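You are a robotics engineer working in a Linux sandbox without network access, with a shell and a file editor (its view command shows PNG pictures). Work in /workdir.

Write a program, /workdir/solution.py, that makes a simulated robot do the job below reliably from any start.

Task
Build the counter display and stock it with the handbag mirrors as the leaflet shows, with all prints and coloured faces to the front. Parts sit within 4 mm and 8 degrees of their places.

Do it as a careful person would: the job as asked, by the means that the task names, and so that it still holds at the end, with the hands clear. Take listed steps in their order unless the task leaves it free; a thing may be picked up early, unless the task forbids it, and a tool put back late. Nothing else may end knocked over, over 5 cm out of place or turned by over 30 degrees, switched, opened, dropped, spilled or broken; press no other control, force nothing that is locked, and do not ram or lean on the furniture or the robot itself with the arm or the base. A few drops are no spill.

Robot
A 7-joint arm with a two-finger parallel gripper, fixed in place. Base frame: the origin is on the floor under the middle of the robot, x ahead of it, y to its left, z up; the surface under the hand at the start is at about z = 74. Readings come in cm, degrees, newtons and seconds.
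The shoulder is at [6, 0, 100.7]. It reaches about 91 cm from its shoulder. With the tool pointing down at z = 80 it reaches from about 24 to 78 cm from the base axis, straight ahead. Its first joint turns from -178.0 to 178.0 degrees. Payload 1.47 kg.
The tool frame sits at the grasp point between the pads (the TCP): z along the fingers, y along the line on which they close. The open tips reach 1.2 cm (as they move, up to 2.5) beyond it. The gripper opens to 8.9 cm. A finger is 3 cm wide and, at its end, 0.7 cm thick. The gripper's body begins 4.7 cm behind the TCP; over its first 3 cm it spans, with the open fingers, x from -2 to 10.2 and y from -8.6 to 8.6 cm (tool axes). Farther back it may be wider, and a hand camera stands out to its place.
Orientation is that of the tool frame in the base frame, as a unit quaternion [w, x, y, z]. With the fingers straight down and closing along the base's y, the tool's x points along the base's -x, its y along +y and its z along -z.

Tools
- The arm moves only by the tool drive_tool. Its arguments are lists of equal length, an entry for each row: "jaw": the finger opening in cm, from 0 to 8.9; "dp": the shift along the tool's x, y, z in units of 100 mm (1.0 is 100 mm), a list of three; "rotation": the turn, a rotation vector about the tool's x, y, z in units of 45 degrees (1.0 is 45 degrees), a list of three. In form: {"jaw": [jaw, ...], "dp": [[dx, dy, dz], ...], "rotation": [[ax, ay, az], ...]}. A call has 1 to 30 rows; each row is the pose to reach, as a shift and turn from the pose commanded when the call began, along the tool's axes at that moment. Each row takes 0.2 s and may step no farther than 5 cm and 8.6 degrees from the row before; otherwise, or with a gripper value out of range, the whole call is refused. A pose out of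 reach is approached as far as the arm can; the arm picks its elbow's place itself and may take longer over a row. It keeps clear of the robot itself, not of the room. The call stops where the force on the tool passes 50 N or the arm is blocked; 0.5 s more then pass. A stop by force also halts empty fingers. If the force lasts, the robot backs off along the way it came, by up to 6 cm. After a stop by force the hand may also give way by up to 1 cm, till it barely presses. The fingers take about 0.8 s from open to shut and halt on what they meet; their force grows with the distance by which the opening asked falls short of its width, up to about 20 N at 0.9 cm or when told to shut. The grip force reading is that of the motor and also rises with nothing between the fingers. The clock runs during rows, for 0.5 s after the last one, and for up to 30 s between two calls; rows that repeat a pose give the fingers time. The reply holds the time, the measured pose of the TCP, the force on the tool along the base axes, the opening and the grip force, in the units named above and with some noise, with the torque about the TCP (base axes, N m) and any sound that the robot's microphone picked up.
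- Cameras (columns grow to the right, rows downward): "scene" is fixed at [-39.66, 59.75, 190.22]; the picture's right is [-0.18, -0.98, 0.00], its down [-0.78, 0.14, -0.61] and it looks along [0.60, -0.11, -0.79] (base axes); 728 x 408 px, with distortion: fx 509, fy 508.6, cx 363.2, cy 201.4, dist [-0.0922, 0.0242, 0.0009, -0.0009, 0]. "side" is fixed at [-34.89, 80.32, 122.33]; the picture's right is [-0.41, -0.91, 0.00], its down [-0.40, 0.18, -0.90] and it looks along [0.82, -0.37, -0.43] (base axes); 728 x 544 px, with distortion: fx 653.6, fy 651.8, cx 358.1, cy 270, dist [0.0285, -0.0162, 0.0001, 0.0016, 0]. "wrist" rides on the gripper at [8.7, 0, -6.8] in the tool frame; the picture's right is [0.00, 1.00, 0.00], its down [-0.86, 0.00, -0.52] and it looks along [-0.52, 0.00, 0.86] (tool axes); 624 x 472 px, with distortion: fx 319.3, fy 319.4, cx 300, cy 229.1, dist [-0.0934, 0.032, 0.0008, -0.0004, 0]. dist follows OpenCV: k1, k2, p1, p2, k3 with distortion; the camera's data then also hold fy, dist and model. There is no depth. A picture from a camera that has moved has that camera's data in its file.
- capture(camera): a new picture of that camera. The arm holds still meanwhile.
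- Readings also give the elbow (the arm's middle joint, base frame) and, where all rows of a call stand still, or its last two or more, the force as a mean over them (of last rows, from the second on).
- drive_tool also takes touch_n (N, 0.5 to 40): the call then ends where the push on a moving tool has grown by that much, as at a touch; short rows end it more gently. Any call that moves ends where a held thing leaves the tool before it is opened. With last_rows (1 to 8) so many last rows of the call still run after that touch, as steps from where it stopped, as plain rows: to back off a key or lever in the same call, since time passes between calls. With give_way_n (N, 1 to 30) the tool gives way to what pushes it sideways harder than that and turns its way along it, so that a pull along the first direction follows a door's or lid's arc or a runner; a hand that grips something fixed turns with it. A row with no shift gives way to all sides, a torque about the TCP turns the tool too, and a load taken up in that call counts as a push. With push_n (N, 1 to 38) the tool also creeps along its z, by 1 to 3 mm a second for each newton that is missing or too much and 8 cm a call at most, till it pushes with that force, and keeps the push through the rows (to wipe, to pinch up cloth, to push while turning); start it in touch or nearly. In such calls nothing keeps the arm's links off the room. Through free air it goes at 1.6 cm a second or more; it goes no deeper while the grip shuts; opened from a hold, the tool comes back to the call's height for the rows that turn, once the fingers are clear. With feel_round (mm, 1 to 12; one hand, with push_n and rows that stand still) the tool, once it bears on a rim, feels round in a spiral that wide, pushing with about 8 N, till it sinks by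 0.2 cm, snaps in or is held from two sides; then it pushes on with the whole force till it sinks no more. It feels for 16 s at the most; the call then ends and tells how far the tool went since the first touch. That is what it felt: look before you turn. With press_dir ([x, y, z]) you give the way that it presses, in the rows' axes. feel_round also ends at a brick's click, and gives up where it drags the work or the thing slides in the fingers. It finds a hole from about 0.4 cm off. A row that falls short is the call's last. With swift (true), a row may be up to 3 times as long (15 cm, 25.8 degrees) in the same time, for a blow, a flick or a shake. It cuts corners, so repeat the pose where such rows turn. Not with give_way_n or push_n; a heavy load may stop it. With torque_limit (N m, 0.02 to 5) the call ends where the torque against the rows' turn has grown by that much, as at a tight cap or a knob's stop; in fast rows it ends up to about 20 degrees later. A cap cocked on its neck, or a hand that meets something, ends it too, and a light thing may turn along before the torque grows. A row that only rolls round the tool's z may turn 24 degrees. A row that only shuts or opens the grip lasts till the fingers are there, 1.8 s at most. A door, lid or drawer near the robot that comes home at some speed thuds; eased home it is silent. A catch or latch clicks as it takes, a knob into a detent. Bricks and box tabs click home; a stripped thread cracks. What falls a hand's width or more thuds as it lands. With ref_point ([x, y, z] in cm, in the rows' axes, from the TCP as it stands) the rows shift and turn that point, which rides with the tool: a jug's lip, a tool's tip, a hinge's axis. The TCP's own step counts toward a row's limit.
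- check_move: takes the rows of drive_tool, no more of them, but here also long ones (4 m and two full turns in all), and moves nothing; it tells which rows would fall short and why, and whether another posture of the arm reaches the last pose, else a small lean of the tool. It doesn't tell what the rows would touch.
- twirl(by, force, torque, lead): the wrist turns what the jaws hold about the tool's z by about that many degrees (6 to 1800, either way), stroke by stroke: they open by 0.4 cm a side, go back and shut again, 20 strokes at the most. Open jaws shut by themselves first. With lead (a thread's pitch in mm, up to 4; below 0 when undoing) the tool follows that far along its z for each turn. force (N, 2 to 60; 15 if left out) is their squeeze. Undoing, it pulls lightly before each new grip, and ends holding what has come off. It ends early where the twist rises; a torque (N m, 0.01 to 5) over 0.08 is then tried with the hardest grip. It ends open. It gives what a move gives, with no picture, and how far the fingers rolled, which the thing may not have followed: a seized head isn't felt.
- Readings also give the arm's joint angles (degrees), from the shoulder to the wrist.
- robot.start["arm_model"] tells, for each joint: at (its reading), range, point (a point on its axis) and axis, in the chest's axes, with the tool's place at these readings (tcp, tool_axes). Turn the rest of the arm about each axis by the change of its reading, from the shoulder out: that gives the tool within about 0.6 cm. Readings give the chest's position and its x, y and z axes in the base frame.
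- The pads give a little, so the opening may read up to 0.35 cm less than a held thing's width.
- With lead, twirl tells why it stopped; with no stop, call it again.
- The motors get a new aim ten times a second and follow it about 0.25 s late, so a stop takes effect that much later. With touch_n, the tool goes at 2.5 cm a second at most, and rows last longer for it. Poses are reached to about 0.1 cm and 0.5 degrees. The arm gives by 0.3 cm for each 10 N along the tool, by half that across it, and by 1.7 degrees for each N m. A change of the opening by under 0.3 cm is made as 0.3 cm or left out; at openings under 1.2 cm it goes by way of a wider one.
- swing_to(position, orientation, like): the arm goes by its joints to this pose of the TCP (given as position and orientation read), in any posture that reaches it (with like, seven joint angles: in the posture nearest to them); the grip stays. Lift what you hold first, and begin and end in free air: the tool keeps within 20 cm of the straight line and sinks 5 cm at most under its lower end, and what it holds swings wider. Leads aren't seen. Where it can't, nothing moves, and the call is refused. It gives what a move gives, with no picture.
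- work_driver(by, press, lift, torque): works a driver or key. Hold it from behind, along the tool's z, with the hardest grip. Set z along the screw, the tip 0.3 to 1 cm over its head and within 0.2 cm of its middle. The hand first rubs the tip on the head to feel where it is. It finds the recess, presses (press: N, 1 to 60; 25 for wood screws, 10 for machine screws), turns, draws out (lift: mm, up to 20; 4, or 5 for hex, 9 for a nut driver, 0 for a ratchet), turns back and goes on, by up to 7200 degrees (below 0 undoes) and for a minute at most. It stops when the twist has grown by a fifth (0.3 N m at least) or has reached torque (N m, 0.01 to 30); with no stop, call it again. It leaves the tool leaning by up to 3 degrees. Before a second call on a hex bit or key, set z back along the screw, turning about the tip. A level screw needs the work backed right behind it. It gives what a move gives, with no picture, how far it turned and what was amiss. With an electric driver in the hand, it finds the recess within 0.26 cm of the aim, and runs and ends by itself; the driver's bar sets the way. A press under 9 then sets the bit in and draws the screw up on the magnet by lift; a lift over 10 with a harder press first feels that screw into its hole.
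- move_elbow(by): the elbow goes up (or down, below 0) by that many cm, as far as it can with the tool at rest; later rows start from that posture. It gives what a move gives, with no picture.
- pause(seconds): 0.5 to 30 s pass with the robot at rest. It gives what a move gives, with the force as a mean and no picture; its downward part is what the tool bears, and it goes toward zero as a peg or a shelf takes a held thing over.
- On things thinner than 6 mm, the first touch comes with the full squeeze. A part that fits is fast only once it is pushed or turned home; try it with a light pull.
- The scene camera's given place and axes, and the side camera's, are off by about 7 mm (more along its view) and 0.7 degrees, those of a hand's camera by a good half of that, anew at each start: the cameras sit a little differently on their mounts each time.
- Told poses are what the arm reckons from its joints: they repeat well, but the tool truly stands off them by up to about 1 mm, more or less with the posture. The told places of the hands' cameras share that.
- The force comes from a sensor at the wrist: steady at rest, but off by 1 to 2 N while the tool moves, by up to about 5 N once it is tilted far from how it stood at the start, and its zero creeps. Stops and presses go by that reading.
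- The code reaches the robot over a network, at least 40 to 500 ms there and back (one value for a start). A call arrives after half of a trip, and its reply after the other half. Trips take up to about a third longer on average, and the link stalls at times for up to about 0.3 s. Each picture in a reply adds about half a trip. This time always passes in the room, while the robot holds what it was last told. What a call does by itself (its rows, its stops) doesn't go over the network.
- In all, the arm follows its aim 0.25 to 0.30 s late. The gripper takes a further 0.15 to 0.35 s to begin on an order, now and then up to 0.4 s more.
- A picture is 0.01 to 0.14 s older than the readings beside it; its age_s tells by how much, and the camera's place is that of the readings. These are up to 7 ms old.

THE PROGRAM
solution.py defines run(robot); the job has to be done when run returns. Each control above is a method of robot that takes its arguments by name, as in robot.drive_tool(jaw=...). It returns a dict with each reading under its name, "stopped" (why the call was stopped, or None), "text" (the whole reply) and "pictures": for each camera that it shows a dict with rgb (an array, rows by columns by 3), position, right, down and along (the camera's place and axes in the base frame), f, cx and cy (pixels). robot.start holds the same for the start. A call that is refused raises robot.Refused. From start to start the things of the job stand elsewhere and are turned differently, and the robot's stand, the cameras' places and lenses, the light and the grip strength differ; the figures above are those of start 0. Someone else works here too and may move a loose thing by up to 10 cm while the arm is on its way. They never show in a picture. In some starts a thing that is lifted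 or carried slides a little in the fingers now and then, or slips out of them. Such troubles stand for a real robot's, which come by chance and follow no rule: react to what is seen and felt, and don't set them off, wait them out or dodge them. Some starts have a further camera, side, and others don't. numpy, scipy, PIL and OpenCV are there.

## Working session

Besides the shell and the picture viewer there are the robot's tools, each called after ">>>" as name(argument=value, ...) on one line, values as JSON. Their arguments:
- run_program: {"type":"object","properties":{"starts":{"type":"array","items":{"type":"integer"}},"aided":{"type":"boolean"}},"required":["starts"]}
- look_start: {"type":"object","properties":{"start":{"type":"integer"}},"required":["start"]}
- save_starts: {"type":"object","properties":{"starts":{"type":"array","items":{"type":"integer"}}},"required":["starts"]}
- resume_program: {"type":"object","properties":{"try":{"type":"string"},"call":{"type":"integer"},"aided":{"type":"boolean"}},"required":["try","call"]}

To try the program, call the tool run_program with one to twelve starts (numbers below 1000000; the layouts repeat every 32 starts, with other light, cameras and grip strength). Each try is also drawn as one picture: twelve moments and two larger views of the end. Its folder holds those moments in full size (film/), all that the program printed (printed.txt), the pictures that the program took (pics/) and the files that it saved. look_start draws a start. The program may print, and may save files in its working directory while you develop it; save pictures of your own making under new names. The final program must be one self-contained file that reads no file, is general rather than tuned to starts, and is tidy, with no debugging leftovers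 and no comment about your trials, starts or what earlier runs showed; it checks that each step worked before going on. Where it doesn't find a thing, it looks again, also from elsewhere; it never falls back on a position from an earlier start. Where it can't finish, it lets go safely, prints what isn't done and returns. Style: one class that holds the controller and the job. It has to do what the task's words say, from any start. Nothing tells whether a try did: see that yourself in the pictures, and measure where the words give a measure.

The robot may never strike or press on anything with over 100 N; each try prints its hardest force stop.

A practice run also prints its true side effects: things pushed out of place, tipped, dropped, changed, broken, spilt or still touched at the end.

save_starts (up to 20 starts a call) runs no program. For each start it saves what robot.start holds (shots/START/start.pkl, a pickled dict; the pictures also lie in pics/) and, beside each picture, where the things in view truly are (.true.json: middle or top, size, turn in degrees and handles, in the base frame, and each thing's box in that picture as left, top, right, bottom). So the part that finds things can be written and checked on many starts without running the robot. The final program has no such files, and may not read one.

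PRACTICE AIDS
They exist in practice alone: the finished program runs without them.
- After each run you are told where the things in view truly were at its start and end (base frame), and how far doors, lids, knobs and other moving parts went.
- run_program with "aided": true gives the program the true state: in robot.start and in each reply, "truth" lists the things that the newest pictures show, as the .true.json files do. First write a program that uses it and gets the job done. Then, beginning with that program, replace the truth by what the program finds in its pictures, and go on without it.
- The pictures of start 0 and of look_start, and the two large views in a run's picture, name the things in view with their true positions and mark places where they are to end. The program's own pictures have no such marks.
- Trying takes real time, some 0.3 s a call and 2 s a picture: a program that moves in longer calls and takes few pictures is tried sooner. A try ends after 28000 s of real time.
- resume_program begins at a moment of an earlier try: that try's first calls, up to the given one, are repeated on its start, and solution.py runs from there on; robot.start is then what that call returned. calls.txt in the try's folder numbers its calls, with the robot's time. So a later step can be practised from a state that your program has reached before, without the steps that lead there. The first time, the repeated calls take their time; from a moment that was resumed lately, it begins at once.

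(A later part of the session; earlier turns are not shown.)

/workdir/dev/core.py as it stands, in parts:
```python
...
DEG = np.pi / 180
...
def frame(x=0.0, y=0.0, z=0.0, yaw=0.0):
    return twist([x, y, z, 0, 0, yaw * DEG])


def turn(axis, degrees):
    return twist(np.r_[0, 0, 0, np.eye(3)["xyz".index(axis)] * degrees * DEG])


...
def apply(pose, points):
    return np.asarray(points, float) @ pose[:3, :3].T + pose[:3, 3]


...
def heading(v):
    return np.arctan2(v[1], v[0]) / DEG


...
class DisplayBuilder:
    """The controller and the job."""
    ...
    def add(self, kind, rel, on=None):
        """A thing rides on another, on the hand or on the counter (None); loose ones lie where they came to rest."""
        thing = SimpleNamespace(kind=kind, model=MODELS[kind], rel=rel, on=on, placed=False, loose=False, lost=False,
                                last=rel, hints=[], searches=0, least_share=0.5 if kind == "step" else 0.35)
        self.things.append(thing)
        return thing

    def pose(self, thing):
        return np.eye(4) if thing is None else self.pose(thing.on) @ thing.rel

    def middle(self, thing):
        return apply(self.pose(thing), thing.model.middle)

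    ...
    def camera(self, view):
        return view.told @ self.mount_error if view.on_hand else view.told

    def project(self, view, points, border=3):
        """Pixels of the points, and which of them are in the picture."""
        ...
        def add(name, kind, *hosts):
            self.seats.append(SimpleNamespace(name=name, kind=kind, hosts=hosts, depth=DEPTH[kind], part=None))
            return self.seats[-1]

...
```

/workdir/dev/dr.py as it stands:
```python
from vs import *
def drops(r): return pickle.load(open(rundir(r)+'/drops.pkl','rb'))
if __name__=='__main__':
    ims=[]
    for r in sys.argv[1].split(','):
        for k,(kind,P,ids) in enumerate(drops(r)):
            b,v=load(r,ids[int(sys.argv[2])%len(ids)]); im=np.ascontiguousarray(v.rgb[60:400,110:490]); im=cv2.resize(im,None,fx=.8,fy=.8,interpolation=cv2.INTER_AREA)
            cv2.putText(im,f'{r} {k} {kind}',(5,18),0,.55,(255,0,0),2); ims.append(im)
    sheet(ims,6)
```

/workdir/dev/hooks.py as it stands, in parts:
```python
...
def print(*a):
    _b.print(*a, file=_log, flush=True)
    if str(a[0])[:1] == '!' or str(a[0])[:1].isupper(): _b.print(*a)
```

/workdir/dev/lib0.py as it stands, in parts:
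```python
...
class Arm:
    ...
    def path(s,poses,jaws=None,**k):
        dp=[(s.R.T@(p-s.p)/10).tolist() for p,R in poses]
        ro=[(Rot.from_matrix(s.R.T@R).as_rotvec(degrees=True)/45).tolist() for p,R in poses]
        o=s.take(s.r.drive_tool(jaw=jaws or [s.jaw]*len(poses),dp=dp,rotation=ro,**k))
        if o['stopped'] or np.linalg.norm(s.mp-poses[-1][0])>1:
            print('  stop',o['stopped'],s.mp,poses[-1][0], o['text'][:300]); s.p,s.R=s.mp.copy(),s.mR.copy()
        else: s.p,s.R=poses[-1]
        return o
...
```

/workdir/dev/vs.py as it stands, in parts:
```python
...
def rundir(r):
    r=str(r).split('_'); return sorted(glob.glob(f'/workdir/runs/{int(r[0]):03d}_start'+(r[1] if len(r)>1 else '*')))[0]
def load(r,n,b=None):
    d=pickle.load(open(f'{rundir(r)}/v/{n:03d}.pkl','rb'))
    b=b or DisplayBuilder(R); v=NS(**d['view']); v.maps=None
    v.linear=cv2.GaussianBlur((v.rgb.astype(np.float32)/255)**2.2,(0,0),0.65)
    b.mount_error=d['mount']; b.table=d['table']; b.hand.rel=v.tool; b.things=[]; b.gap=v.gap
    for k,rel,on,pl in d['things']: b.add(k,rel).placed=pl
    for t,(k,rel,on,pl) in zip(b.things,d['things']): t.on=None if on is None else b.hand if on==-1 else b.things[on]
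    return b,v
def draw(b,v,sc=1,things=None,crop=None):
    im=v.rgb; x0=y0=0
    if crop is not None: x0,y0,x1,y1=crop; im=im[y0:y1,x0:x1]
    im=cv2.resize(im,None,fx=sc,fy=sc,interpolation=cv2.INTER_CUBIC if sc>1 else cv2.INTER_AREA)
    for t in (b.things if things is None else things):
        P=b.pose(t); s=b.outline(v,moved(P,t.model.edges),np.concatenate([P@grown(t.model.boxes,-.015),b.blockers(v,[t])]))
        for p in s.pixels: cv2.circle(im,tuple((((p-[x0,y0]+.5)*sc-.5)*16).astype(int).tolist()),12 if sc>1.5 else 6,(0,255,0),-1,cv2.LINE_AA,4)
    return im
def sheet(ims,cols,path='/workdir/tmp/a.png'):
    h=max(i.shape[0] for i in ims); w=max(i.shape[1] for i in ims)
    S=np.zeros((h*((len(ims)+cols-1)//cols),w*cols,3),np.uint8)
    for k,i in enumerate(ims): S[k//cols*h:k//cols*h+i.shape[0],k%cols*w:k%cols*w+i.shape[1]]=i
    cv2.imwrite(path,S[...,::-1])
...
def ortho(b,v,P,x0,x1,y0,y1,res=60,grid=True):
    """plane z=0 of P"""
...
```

View /workdir/tmp/a.png

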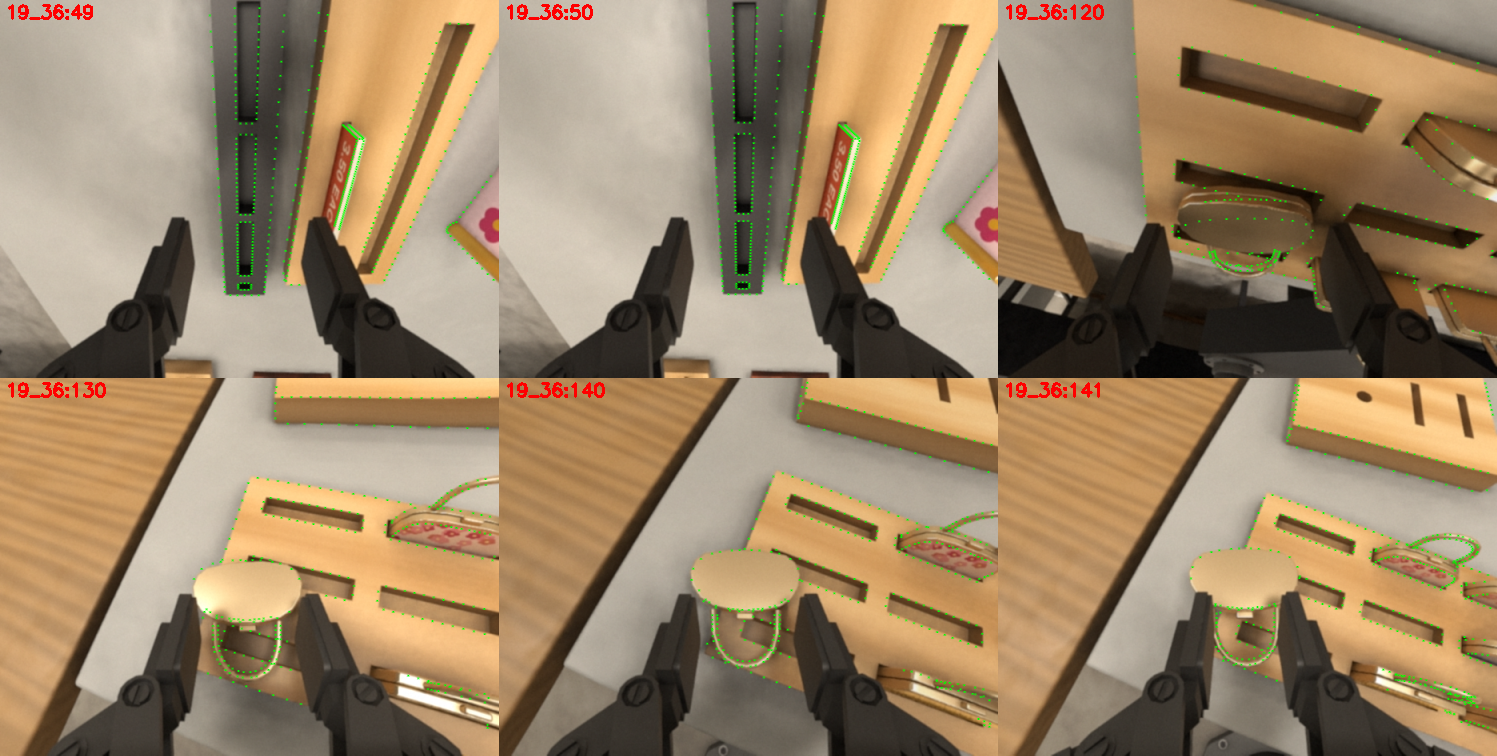

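```bash
cd /workdir; sed -n 170,176p runs/019_start36/log.txt | cut -c1-200; cat dev/vs.py; python3 - <<'EOF'
import json
T=json.load(open('shots/0/pics/000_scene.true.json')) if __import__('os').path.exists('shots/0/pics/000_scene.true.json') else None
T=T if isinstance(T,list) else T['things']
seen=set()
for t in T:
    if t['name'] not in seen: seen.add(t['name']); print({k:v for k,v in t.items() if k not in('box',)})
EOF
cd dev; python3 - <<'EOF'
from vs import *
ims=[]
for r,n,c in [('19_36',119,None),('19_36',120,None),('19_36',130,None),('19_36',142,None),('19_36',125,None),('19_36',128,None)]:
    b,v=load(r,n)
    t=[t for t in b.things if t.kind=='blue' and (t.on is None or t.on is b.hand)][0]
    px=b.project(v,apply(b.pose(t),[[0,0,2.8]]))[0][0]
    d=np.linalg.norm(b.camera(v)[:3,3]-b.middle(t)); h=int(4.2*319/d)
    im=cv2.getRectSubPix(v.rgb,(2*h,2*h),tuple(map(float,px)))
    ims.append(cv2.resize(im,(480,480),interpolation=cv2.INTER_CUBIC))
sheet(ims,3)
EOF
```

```text
 plan step -> top step cost 1.20 pinch [0.0, 0.0, 1.0] w 3.6 gcost 0.0 look [ 1. -0. -0.] z [-0.  0. -1.] worldz [-0. -0. -1.] -> [ 0. -0. -1.] open 5.2 0.1s
   fit step+0 v[49] share 0.84 n 196 d [-0.0, 0.09, 0.02, -0.03, -0.03, -0.06] sd [0.02, 0.01, 0.03, 0.13, 0.13, 0.03] 0.3s
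   reply t 309.6 stopped in row 12: the force on the tool changed by as much as was ask []
     glide 0.5 {'touch_n': 6} err [0.07, 0.03, 0.46, -0.12, 0.14, 0.1] F [-0.9 -0.3 -0.1]
   fit step+0 v[50] share 0.84 n 196 d [-0.01, -0.01, -0.01, -0.0, 0.01, 0.02] sd [0.02, 0.02, 0.03, 0.13, 0.13, 0.03] 0.1s
Top step: the fingers met something beside the step.
 plan step -> top step cost 1.42 pinch [-2.5, 0.0, 1.0] w 3.6 gcost 0.25 look [ 1. -0. -0.] z [-0.  0. -1.] worldz [ 0. -0. -1.] -> [-0.  0. -1.] open 5.2 0.1s
"""contact sheet of a run's saved views: vs.py RUN "[ids]" [cols] [scale] [overlay]"""
import sys, glob, pickle, numpy as np, cv2
sys.path.insert(0,'/workdir/dev'); sys.path.insert(0,'/workdir/tmp')
import core as C
from core import *
from types import SimpleNamespace as NS
class R:
    start=pickle.load(open('/workdir/shots/16/start.pkl','rb'))
def rundir(r):
    r=str(r).split('_'); return sorted(glob.glob(f'/workdir/runs/{int(r[0]):03d}_start'+(r[1] if len(r)>1 else '*')))[0]
def load(r,n,b=None):
    d=pickle.load(open(f'{rundir(r)}/v/{n:03d}.pkl','rb'))
    b=b or DisplayBuilder(R); v=NS(**d['view']); v.maps=None
    v.linear=cv2.GaussianBlur((v.rgb.astype(np.float32)/255)**2.2,(0,0),0.65)
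    b.mount_error=d['mount']; b.table=d['table']; b.hand.rel=v.tool; b.things=[]; b.gap=v.gap
    for k,rel,on,pl in d['things']: b.add(k,rel).placed=pl
    for t,(k,rel,on,pl) in zip(b.things,d['things']): t.on=None if on is None else b.hand if on==-1 else b.things[on]
    return b,v
def draw(b,v,sc=1,things=None,crop=None):
    im=v.rgb; x0=y0=0
    if crop is not None: x0,y0,x1,y1=crop; im=im[y0:y1,x0:x1]
    im=cv2.resize(im,None,fx=sc,fy=sc,interpolation=cv2.INTER_CUBIC if sc>1 else cv2.INTER_AREA)
    for t in (b.things if things is None else things):
        P=b.pose(t); s=b.outline(v,moved(P,t.model.edges),np.concatenate([P@grown(t.model.boxes,-.015),b.blockers(v,[t])]))
        for p in s.pixels: cv2.circle(im,tuple((((p-[x0,y0]+.5)*sc-.5)*16).astype(int).tolist()),12 if sc>1.5 else 6,(0,255,0),-1,cv2.LINE_AA,4)
    return im
def sheet(ims,cols,path='/workdir/tmp/a.png'):
    h=max(i.shape[0] for i in ims); w=max(i.shape[1] for i in ims)
    S=np.zeros((h*((len(ims)+cols-1)//cols),w*cols,3),np.uint8)
    for k,i in enumerate(ims): S[k//cols*h:k//cols*h+i.shape[0],k%cols*w:k%cols*w+i.shape[1]]=i
    cv2.imwrite(path,S[...,::-1])
if __name__=='__main__':
    a=sys.argv; ids=list(eval(a[2])); cols=int(a[3]) if len(a)>3 else 3; sc=float(a[4]) if len(a)>4 else 1; ov=int(a[5]) if len(a)>5 else 0
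    crop=eval(a[6]) if len(a)>6 else None
    ims=[]
    for n in ids:
        b,v=load(a[1],n); im=draw(b,v,sc,None if ov else [],crop); im=np.ascontiguousarray(im)
        cv2.putText(im,str(n),(5,18),0,.6,(255,0,0),2); ims.append(im)
    sheet(ims,cols)
def ortho(b,v,P,x0,x1,y0,y1,res=60,grid=True):
    """plane z=0 of P"""
    X,Y=np.meshgrid(np.arange(x0,x1,1/res),np.arange(y1,y0,-1/res))
    px,ok=b.project(v,apply(P,np.stack([X,Y,0*X],-1)))
    im=cv2.remap(v.rgb,px.astype(np.float32),None,cv2.INTER_CUBIC); im[~ok]=0
    im=(255*(im/255.)**.7).astype(np.uint8)
    if grid:
        for x in np.arange(np.ceil(x0*2)/2,x1,.5):
            for y in np.arange(np.ceil(y0*2)/2,y1,.5): cv2.circle(im,(int(round((x-x0)*res)),int(round((y1-y)*res))),2 if x%1==0 and y%1==0 else 1,(0,255,0) if x*y else (255,0,0),-1)
    return im
{'name': 'display base', 'centre': [44.2, 38.5, 75.0], 'size': [27.0, 20.0, 2.1], 'yaw': 113.0, 'tilt': 0, 'foot_top_z': [74.0, 76.1]}
{'name': 'stepped side', 'centre': [27.4, 66.3, 80.4], 'size': [0.8, 12.6, 10.1], 'yaw': -57.0, 'tilt': 0, 'foot_top_z': [75.4, 85.5]}
{'name': 'sign post', 'centre': [23.5, 70.3, 84.3], 'size': [1.4, 1.4, 19.3], 'yaw': 123.0, 'tilt': 0, 'foot_top_z': [74.6, 93.9]}
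{'name': 'slotted step', 'centre': [57.4, 1.3, 74.9], 'size': [25.0, 3.6, 1.8], 'yaw': 149.0, 'tilt': 0, 'foot_top_z': [74.0, 75.8]}
{'name': 'header sign', 'centre': [73.3, 25.8, 77.2], 'size': [18.4, 1.4, 5.5], 'yaw': -51.0, 'tilt': 0, 'foot_top_z': [74.5, 80.0]}
{'name': 'price ticket', 'centre': [69.6, 22.9, 76.5], 'size': [8.0, 0.4, 3.2], 'yaw': -51.0, 'tilt': 0, 'foot_top_z': [74.9, 78.1]}
{'name': 'handbag mirror', 'centre': [5.8, 56.4, 77.6], 'size': [5.8, 1.0, 6.1], 'yaw': -42.0, 'tilt': 0, 'foot_top_z': [74.6, 80.7]}
```

View /workdir/tmp/a.png

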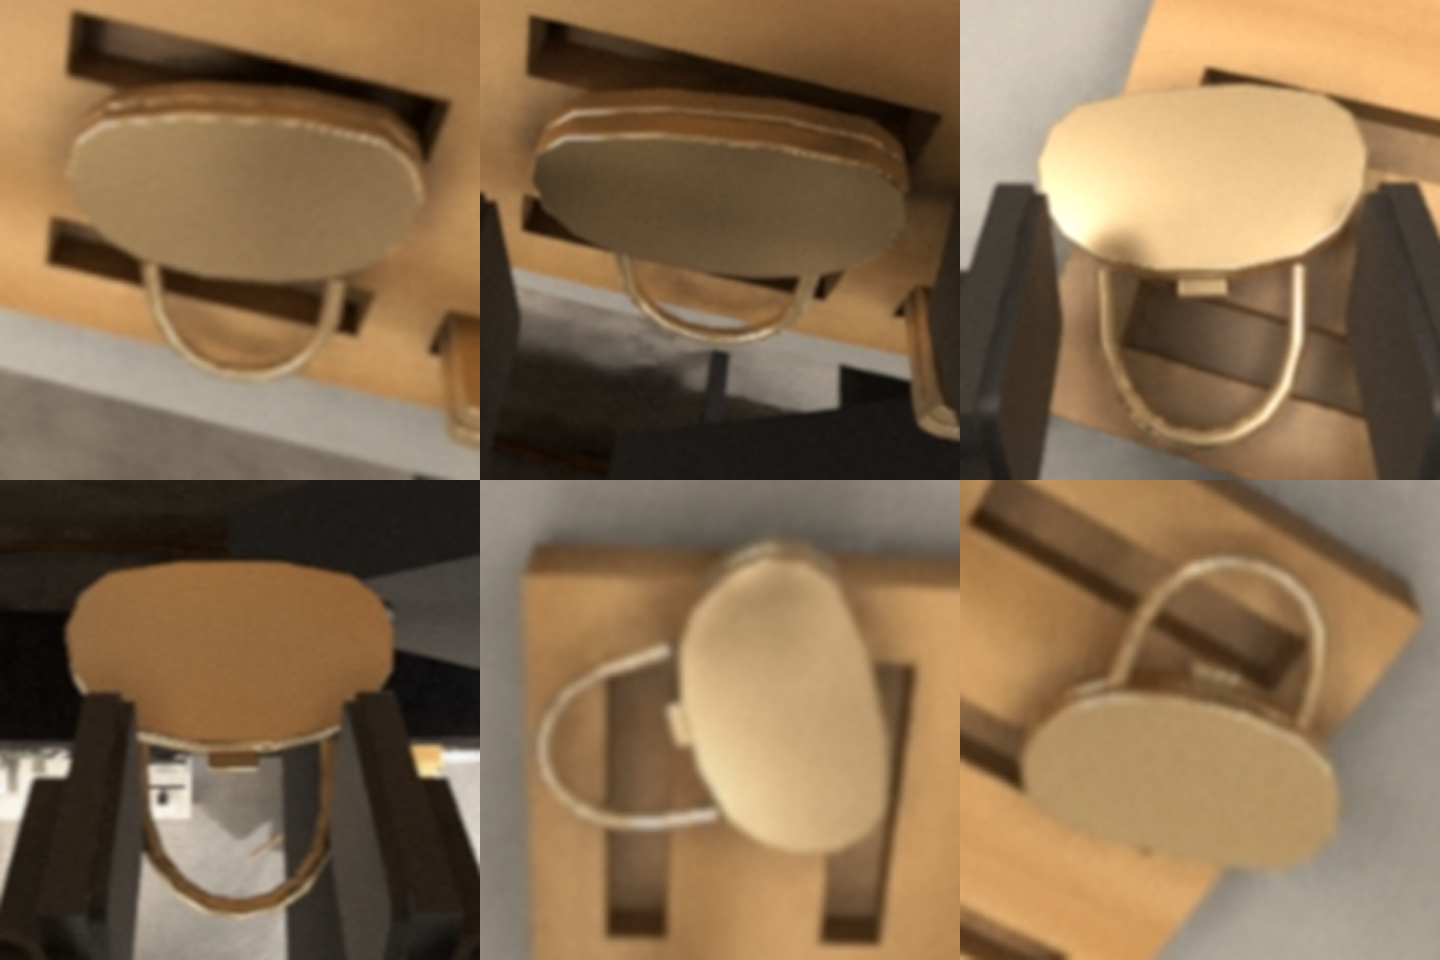

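```bash
cd /workdir/dev; cat > t_m1.py <<'EOF'
from vs import *
b,v=load('19_36',139)
t=[t for t in b.things if t.kind=='blue' and t.on is None][0]
P=b.pose(t); c=apply(P,[0,0,1.7]); yaw=heading(P[:3,0])
G=frame(c[0],c[1],b.table+1.6+0.5,yaw)@turn('x',90)@frame(z=-1.7)
print(b.table, G.round(2))
ims=[]
for y in (0.5,0.25,0.0,-0.25):
    acc=[]
    for n in (135,136,137,138,139):
        _,v=load('19_36',n)
        im=ortho(b,v,G@frame(y=y)@turn('x',-90)@turn('z',180)@turn('z',180),-3.5,3.5,-7,0.5,res=50,grid=False).astype(np.float32)
        g=cv2.GaussianBlur(im,(0,0),2); e=np.sqrt((cv2.Sobel(g,-1,1,0)**2+cv2.Sobel(g,-1,0,1)**2).sum(2)); acc.append(np.clip(e/np.percentile(e,97),0,1))
    ims.append((np.dstack([np.mean(acc,0)]*3)*255).astype(np.uint8))
for y in (0.5,0.25,0.0,-0.25):
    acc=[]
    for n in (136,137,138):
        _,v=load('19_36',n)
        im=ortho(b,v,G@frame(y=y)@turn('x',-90),-3.5,3.5,-7,0.5,res=50,grid=False).astype(np.float32)
        g=cv2.GaussianBlur(im,(0,0),2); e=np.sqrt((cv2.Sobel(g,-1,1,0)**2+cv2.Sobel(g,-1,0,1)**2).sum(2)); acc.append(np.clip(e/np.percentile(e,97),0,1))
    ims.append((np.dstack(acc)*255).astype(np.uint8))
sheet(ims,4)
EOF
python3 t_m1.py
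```

```text
74.02613962449924 [[ 0.92  0.   -0.38  6.86]
 [-0.38  0.   -0.92 50.59]
 [ 0.    1.    0.   76.13]
 [ 0.    0.    0.    1.  ]]
```

View /workdir/tmp/a.png

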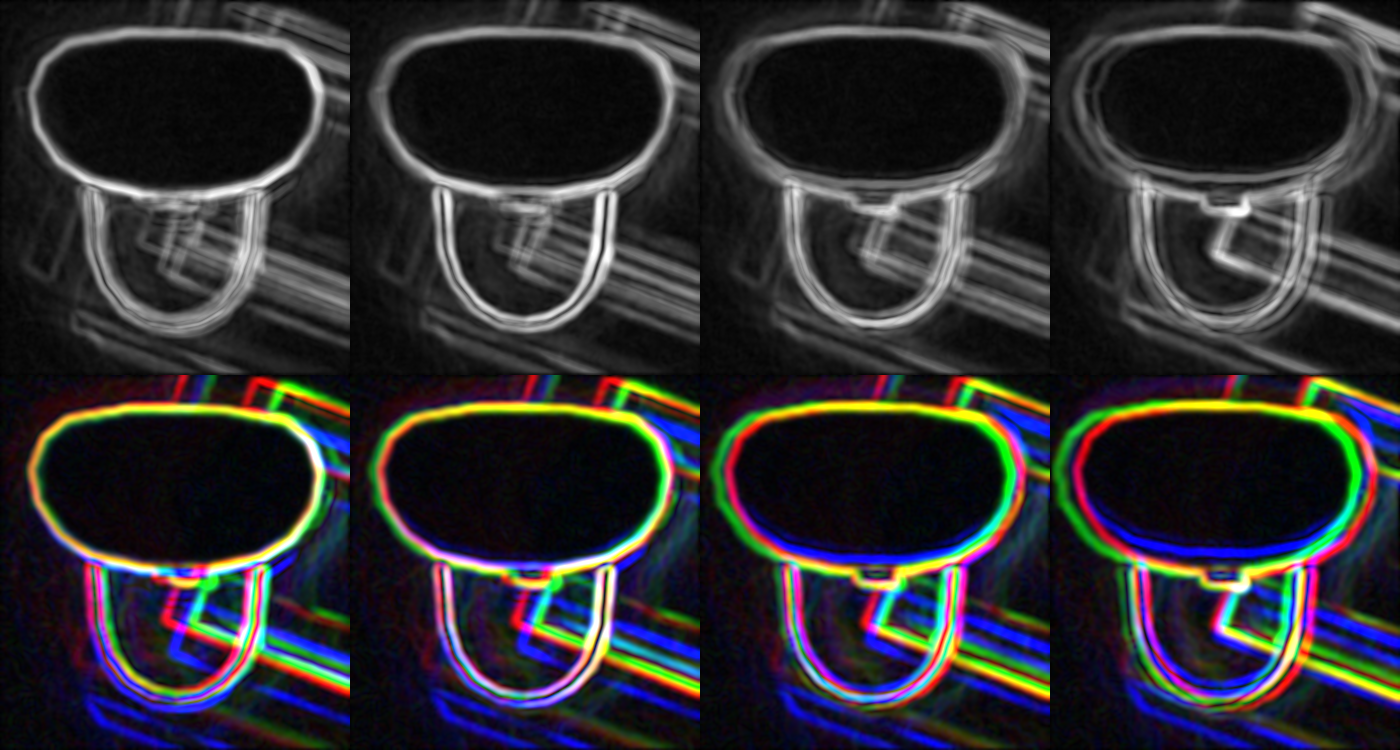

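```bash
cd /workdir/dev; cat t_drop2.py; cat > t_m2.py <<'EOF'
from vs import *
import itertools
names={'side':'stepped side','post':'sign post','step':'slotted step','header':'header sign','ticket':'price ticket'}
F={}
for f in 'abc': F.update(pickle.load(open(f'/workdir/tmp/d{f}.pkl','rb')))
MID = {'side': 3.85, 'step': 0.9, 'post': 9.65, 'ticket': 1.6, 'header': 2.75}
for (r,k),(share,P) in sorted(F.items()):
    kind,P0,ids=pickle.load(open(rundir(r)+'/drops.pkl','rb'))[k]
    T=[t for n in ids for t in (load(r,n)[1].truth or []) if t['name']==names.get(kind,'handbag mirror')]
    c=apply(P,[0,0,MID.get(kind,3.05)])
    t=min(T,key=lambda t:np.linalg.norm(c-t['centre'])) if T else None
    print(r,k,kind,f'{share:.2f}',np.round(t['centre']-c,1) if t else None,t and (t['tilt'],t['foot_top_z']),f'{np.arccos(P[2,2])/DEG:.0f}',f'xz {np.arcsin(P[2,0])/DEG:.0f}', 'fall',np.round(np.linalg.norm((c-P0[:3,3])[:2]),0))
EOF
python3 t_m2.py
```

```text
"""finder of core on the drop data: t_drop2.py RUNS N"""
from dr import *
import time, os
NAMES = {'side': 'stepped side', 'step': 'slotted step', 'post': 'sign post', 'ticket': 'price ticket', 'header': 'header sign'}
ims=[]; OUT={}
for r in sys.argv[1].split(','):
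    b=DisplayBuilder(R); O=[load(r,n,b)[1] for n in range(6)]; load(r,14,b); b.base=b.things[0]
    b.read_counter(O,np.array([55,5]),25); b.read_counter(O,b.base.rel[:2,3]+4*unit(b.base.rel[:2,3]),20); extra=[]
    for k,(kind,P,ids) in enumerate(drops(r)[:int(sys.argv[2])]):
        V=[load(r,n,b)[1] for n in ids]
        for kk,PP in extra: b.add(kk,PP)
        part=b.add(kind,P); part.lost=True; t0=time.time()
        f=b.search(part,V,b.middle(part),12); part.rel=f.pose; s0=f.share
        part.rel=b.search(part,V,b.middle(part),2).pose
        f=b.right_way_round(part,V); part.rel=f.pose; c=b.middle(part)
        T=[t for t in V[-1].truth if t['name']==NAMES.get(kind,'handbag mirror')]
        t=min(T,key=lambda t:np.linalg.norm(t['centre']-c)) if T else dict(centre=c*0,tilt=-1)
        tint=''
        if kind in FRONTS:
            for nm,Q in (('F',f.pose),('B',f.pose@turn('z',180))):
                fa=[v for v in V if unit(b.camera(v)[:3,3]-Q[:3,3])@Q[:3,1]<-.2]
                if fa:
                    cs=np.vstack([b.colours_at(v,apply(Q,FRONTS[kind]),[part]) for v in fa])
                    if len(cs): tint+=f' {nm}{len(cs)}{cs.mean(0).round(2)}'
        print(r,k,kind,f'share {s0:.2f} {f.share:.2f} n {f.count} off {np.linalg.norm(t["centre"]-c):.2f} tilt {t["tilt"]} vs {np.arccos(part.rel[2,2])/DEG:.0f} fz {-part.rel[2,1]:.1f} {time.time()-t0:.0f}s'+tint,flush=True)
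        OUT[r,k]=(f.share,f.pose)
        if f.share>.5: extra.append((kind,f.pose))
        v=V[1]; px=b.project(v,c[None])[0][0].astype(int); x0,y0=np.clip(px-100,0,[424,272])
        im=np.ascontiguousarray(draw(b,v,1.5,[part],(x0,y0,x0+200,y0+200))); cv2.putText(im,f'{r} {k} {kind} {f.share:.2f}',(5,18),0,.55,(255,0,0),2); ims.append(im)
tag=sys.argv[3]
sheet(ims,7,f'/workdir/tmp/{tag}.png'); pickle.dump(OUT,open(f'/workdir/tmp/{tag}.pkl','wb'))
18_10 0 yellow 0.45 [-0.5  1.   1.9] (40, [75.5, 80.9]) 89 xz -32 fall 1.0
18_10 1 side 0.89 [-0.1 -0.   0. ] (0, [75.4, 85.5]) 0 xz -0 fall 1.0
18_10 2 ticket 0.95 [-0.1  0.1 -0. ] (90, [75.8, 76.2]) 90 xz 0 fall 2.0
18_10 3 pink 0.74 [ 0.  -0.  -0.1] (90, [74.0, 75.0]) 90 xz -2 fall 4.0
18_10 4 post 0.42 [-2.5  4.7  7.9] (0, [74.6, 93.9]) 88 xz 45 fall 5.0
18_10 5 step 0.94 [ 0.   0.1 -0. ] (0, [74.0, 75.8]) 0 xz -0 fall 3.0
18_10 6 blue 0.81 [-0.1 -0.   0.1] (38, [75.5, 81.0]) 39 xz 0 fall 3.0
18_10 7 header 0.88 [-0.  0. -0.] (0, [74.0, 79.5]) 0 xz -0 fall 0.0
18_10 8 side 0.83 [-0. -0.  0.] (0, [76.4, 86.5]) 0 xz 0 fall 4.0
18_10 9 post 0.84 [-0.1 -0.   0. ] (0, [74.6, 93.9]) 0 xz -0 fall 1.0
18_10 10 step 0.91 [-0.   0.1 -0. ] (0, [74.0, 75.8]) 0 xz 0 fall 2.0
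18_10 11 pink 0.62 [-0.  -0.1  0.1] (90, [74.0, 75.0]) 100 xz -1 fall 5.0
18_10 12 yellow 0.51 [-0.  -0.   0.1] (55, [75.5, 79.8]) 72 xz -6 fall 10.0
18_10 13 blue 0.82 [-0.   0.  -0.1] (99, [75.1, 77.2]) 96 xz -1 fall 4.0
18_12 0 yellow 0.88 [ 0.1  0.  -0. ] (90, [75.6, 76.6]) 91 xz -0 fall 3.0
18_12 1 side 0.83 [ 0.1 -0.1 -0. ] (0, [76.4, 86.5]) 0 xz 0 fall 3.0
18_12 2 ticket 0.87 [-0.2 -0.  -0.1] (1, [74.9, 78.1]) 8 xz -0 fall 3.0
18_12 3 pink 0.61 [-0.9  7.7  0.5] (0, [74.6, 80.7]) 73 xz -10 fall 2.0
18_12 4 post 0.38 [3.7 4.  1.4] (0, [74.6, 93.9]) 172 xz 7 fall 2.0
18_12 5 blue 0.70 [ 0.1 -0.   0.1] (63, [75.0, 78.9]) 68 xz 1 fall 4.0
18_12 6 header 0.89 [ 0.1 -0.  -0.1] (0, [74.5, 80.0]) 0 xz 0 fall 1.0
18_12 7 side 0.82 [ 0.1 -0.1  0. ] (6, [75.4, 86.8]) 6 xz -0 fall 1.0
18_12 8 pink 0.72 [ 0.1 -0.  -0.2] (66, [75.1, 79.0]) 70 xz 1 fall 5.0
18_12 9 yellow 0.83 [ 0.5  8.3 -1.6] (63, [75.0, 78.9]) 25 xz 0 fall 1.0
18_12 10 blue 0.64 [ 0.   0.1 -0.3] (67, [75.5, 79.0]) 78 xz 10 fall 4.0
18_13 0 yellow 0.86 [ 0. -0. -0.] (43, [75.5, 80.7]) 43 xz 0 fall 2.0
18_13 1 side 0.87 [ 0.  -0.1 -0.1] (107, [73.5, 77.8]) 107 xz -73 fall 6.0
18_13 2 ticket 0.95 [ 0. -0. -0.] (7, [74.9, 79.1]) 7 xz -7 fall 2.0
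18_13 3 pink 0.59 [1.3 7.8 0.6] (0, [74.6, 80.7]) 66 xz 0 fall 3.0
18_13 4 post 0.79 [ 0. -0. -0.] (0, [76.4, 95.7]) 0 xz 0 fall 3.0
18_13 5 step 0.93 [ 0.   0.  -0.1] (0, [74.0, 75.8]) 0 xz -0 fall 2.0
18_13 6 blue 0.71 [ 0. -0.  0.] (62, [75.1, 78.8]) 68 xz -1 fall 3.0
18_13 7 header 0.91 [-0.  -0.  -0.1] (0, [74.0, 79.5]) 0 xz -0 fall 0.0
18_13 8 side 0.34 [ 4.  -7.   5.7] (40, [74.1, 90.0]) 86 xz -86 fall 7.0
18_13 9 post 0.80 [ 0.  -0.1 -0. ] (0, [74.6, 93.9]) 0 xz -0 fall 2.0
18_13 10 step 0.95 [ 0.   0.1 -0.1] (0, [74.0, 75.8]) 0 xz -0 fall 4.0
18_13 11 pink 0.80 [ 0.  -0.  -0.1] (108, [73.8, 76.7]) 109 xz -0 fall 3.0
18_13 12 yellow 0.72 [ 0.  -0.  -0.2] (77, [75.6, 78.1]) 76 xz 4 fall 4.0
18_13 13 blue 0.46 [0.4 1.4 0.1] (108, [73.8, 76.7]) 74 xz -33 fall 15.0
18_14 0 yellow 0.81 [-0.  -0.1 -0.3] (90, [75.6, 76.6]) 89 xz -0 fall 6.0
18_14 1 side 0.70 [-0.  -0.1 -0.4] (7, [75.4, 86.9]) 7 xz 0 fall 1.0
18_14 2 pink 0.30 [-10.8   3.4  -0.5] (64, [75.1, 78.7]) 97 xz 18 fall 8.0
18_14 3 post 0.54 [ 0.1 -0.3 -0.3] (0, [74.6, 93.9]) 2 xz 0 fall 1.0
18_14 4 step 0.77 [-0.1 -0.1 -0.3] (0, [74.0, 75.8]) 0 xz 0 fall 1.0
18_14 5 blue 0.77 [-1.   8.2 -1.7] (64, [75.1, 78.7]) 35 xz -1 fall 2.0
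18_14 6 header 0.67 [-0.1 -0.2 -0.5] (0, [74.0, 79.5]) 1 xz -0 fall 0.0
18_14 7 side 0.62 [-0.  -0.2 -0.5] (108, [73.9, 78.3]) 105 xz -74 fall 8.0
18_14 8 post 0.51 [-0.2 -0.5  0.5] (87, [73.8, 76.6]) 89 xz 0 fall 14.0
18_14 9 step 0.75 [-0.1 -0.1 -0.4] (0, [74.0, 75.8]) 0 xz 0 fall 3.0
18_14 10 pink 0.64 [-5.5  7.6 -0.5] (64, [75.1, 78.7]) 74 xz -3 fall 3.0
18_14 11 yellow 0.80 [-0.1 -0.1 -0.2] (90, [74.0, 75.0]) 86 xz -3 fall 6.0
18_14 12 blue 0.63 [-0.1 -0.1 -0.6] (90, [75.6, 76.6]) 83 xz -0 fall 5.0
18_15 0 yellow 0.83 [ 0.   0.1 -0. ] (90, [75.6, 76.6]) 91 xz -0 fall 4.0
18_15 1 side 0.79 [0.1 0.  0.1] (6, [75.4, 86.8]) 6 xz 0 fall 4.0
18_15 2 ticket 0.87 [ 0.4 -0.1  0.1] (22, [75.2, 78.9]) 12 xz -4 fall 2.0
18_15 3 pink 0.72 [ 0.1  0.1 -0.1] (90, [74.0, 75.0]) 91 xz -5 fall 5.0
18_15 4 post 0.70 [0. 0. 0.] (0, [74.6, 93.9]) 0 xz 0 fall 0.0
18_15 5 step 0.81 [ 0.1 -0.1 -0.1] (0, [74.0, 75.8]) 0 xz 0 fall 0.0
18_15 6 blue 0.58 [ 0.1  0.1 -0.1] (0, [75.6, 81.7]) 1 xz -1 fall 2.0
18_15 7 header 0.82 [ 0.1 -0.  -0.1] (21, [75.2, 81.3]) 21 xz -1 fall 3.0
18_15 8 side 0.74 [0.2 0.  0. ] (0, [76.4, 86.5]) 0 xz 0 fall 3.0
18_15 9 post 0.78 [1.1 1.1 2.6] (29, [75.5, 93.3]) 151 xz 15 fall 4.0
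18_15 10 step 0.82 [ 0.1 -0.1 -0.1] (0, [74.0, 75.8]) 0 xz -0 fall 3.0
18_15 11 pink 0.56 [0.1 0.  0. ] (82, [75.5, 77.3]) 77 xz 1 fall 7.0
18_15 12 yellow 0.62 [0.  0.2 0.1] (84, [75.5, 77.1]) 85 xz -0 fall 11.0
18_15 13 blue 0.78 [ 0.1  0.2 -0.1] (100, [75.1, 77.2]) 99 xz 2 fall 5.0
18_17 0 yellow 0.62 [ 0.3 -0.2  2.2] (0, [75.6, 81.7]) 10 xz -9 fall 4.0
18_17 1 side 0.73 [ 0.2 -0.  -0.1] (90, [74.0, 86.6]) 90 xz -0 fall 12.0
18_17 2 ticket 0.51 [-5.8  5.4 -0.6] (90, [74.0, 74.4]) 99 xz 7 fall 9.0
18_17 3 pink 0.71 [ 0.  -0.1 -0.1] (64, [75.1, 78.7]) 66 xz 1 fall 2.0
18_17 4 post 0.31 [2.4 5.5 1.3] (0, [74.6, 93.9]) 176 xz 4 fall 3.0
18_17 5 step 0.91 [ 0.  -0.1 -0.1] (0, [74.0, 75.8]) 0 xz 0 fall 1.0
18_17 6 blue 0.71 [-0.1 -0.1 -0.1] (63, [75.0, 79.0]) 65 xz 2 fall 5.0
18_17 7 header 0.85 [-0.  -0.1 -0.1] (0, [74.0, 79.5]) 0 xz -0 fall 1.0
18_17 8 side 0.75 [ 0.1 -0.  -0.1] (90, [74.0, 86.6]) 90 xz -0 fall 13.0
18_17 9 post 0.81 [ 0.1 -0.1 -0. ] (0, [76.4, 95.7]) 0 xz -0 fall 3.0
18_17 10 step 0.94 [ 0.  -0.1 -0.1] (0, [74.0, 75.8]) 0 xz -0 fall 3.0
18_17 11 pink 0.76 [-4.2  5.5 -0.2] (64, [75.1, 78.7]) 67 xz 3 fall 5.0
18_17 12 yellow 0.85 [ 0.1 -0.1 -0.1] (90, [74.0, 75.0]) 92 xz -1 fall 8.0
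18_17 13 blue 0.82 [ 0.  -0.1 -0.1] (90, [75.6, 76.6]) 88 xz -3 fall 10.0
```

```bash
cd /workdir/dev; cat dr.py; cat > t_m3.py <<'EOF'
from dr import *
F={}
for f in 'abc': F.update(pickle.load(open(f'/workdir/tmp/d{f}.pkl','rb')))
ims=[]
for r,k in eval(sys.argv[1]):
    r=f'18_{r}'; kind,P,ids=drops(r)[k]; b=DisplayBuilder(R); V=[load(r,n,b)[1] for n in ids]
    part=b.add(kind,F[r,k][1]); c=b.middle(part)
    for v in V:
        px=b.project(v,c[None])[0][0].astype(int); x0,y0=np.clip(px-50,0,[524,372])
        ims.append(np.ascontiguousarray(draw(b,v,3.5,[part],(x0,y0,x0+100,y0+100))))
sheet(ims,4)
EOF
python3 t_m3.py "[(10,11),(10,12),(12,10),(13,6)]"
```

```text
from vs import *
def drops(r): return pickle.load(open(rundir(r)+'/drops.pkl','rb'))
if __name__=='__main__':
    ims=[]
    for r in sys.argv[1].split(','):
        for k,(kind,P,ids) in enumerate(drops(r)):
            b,v=load(r,ids[int(sys.argv[2])%len(ids)]); im=np.ascontiguousarray(v.rgb[60:400,110:490]); im=cv2.resize(im,None,fx=.8,fy=.8,interpolation=cv2.INTER_AREA)
            cv2.putText(im,f'{r} {k} {kind}',(5,18),0,.55,(255,0,0),2); ims.append(im)
    sheet(ims,6)
```

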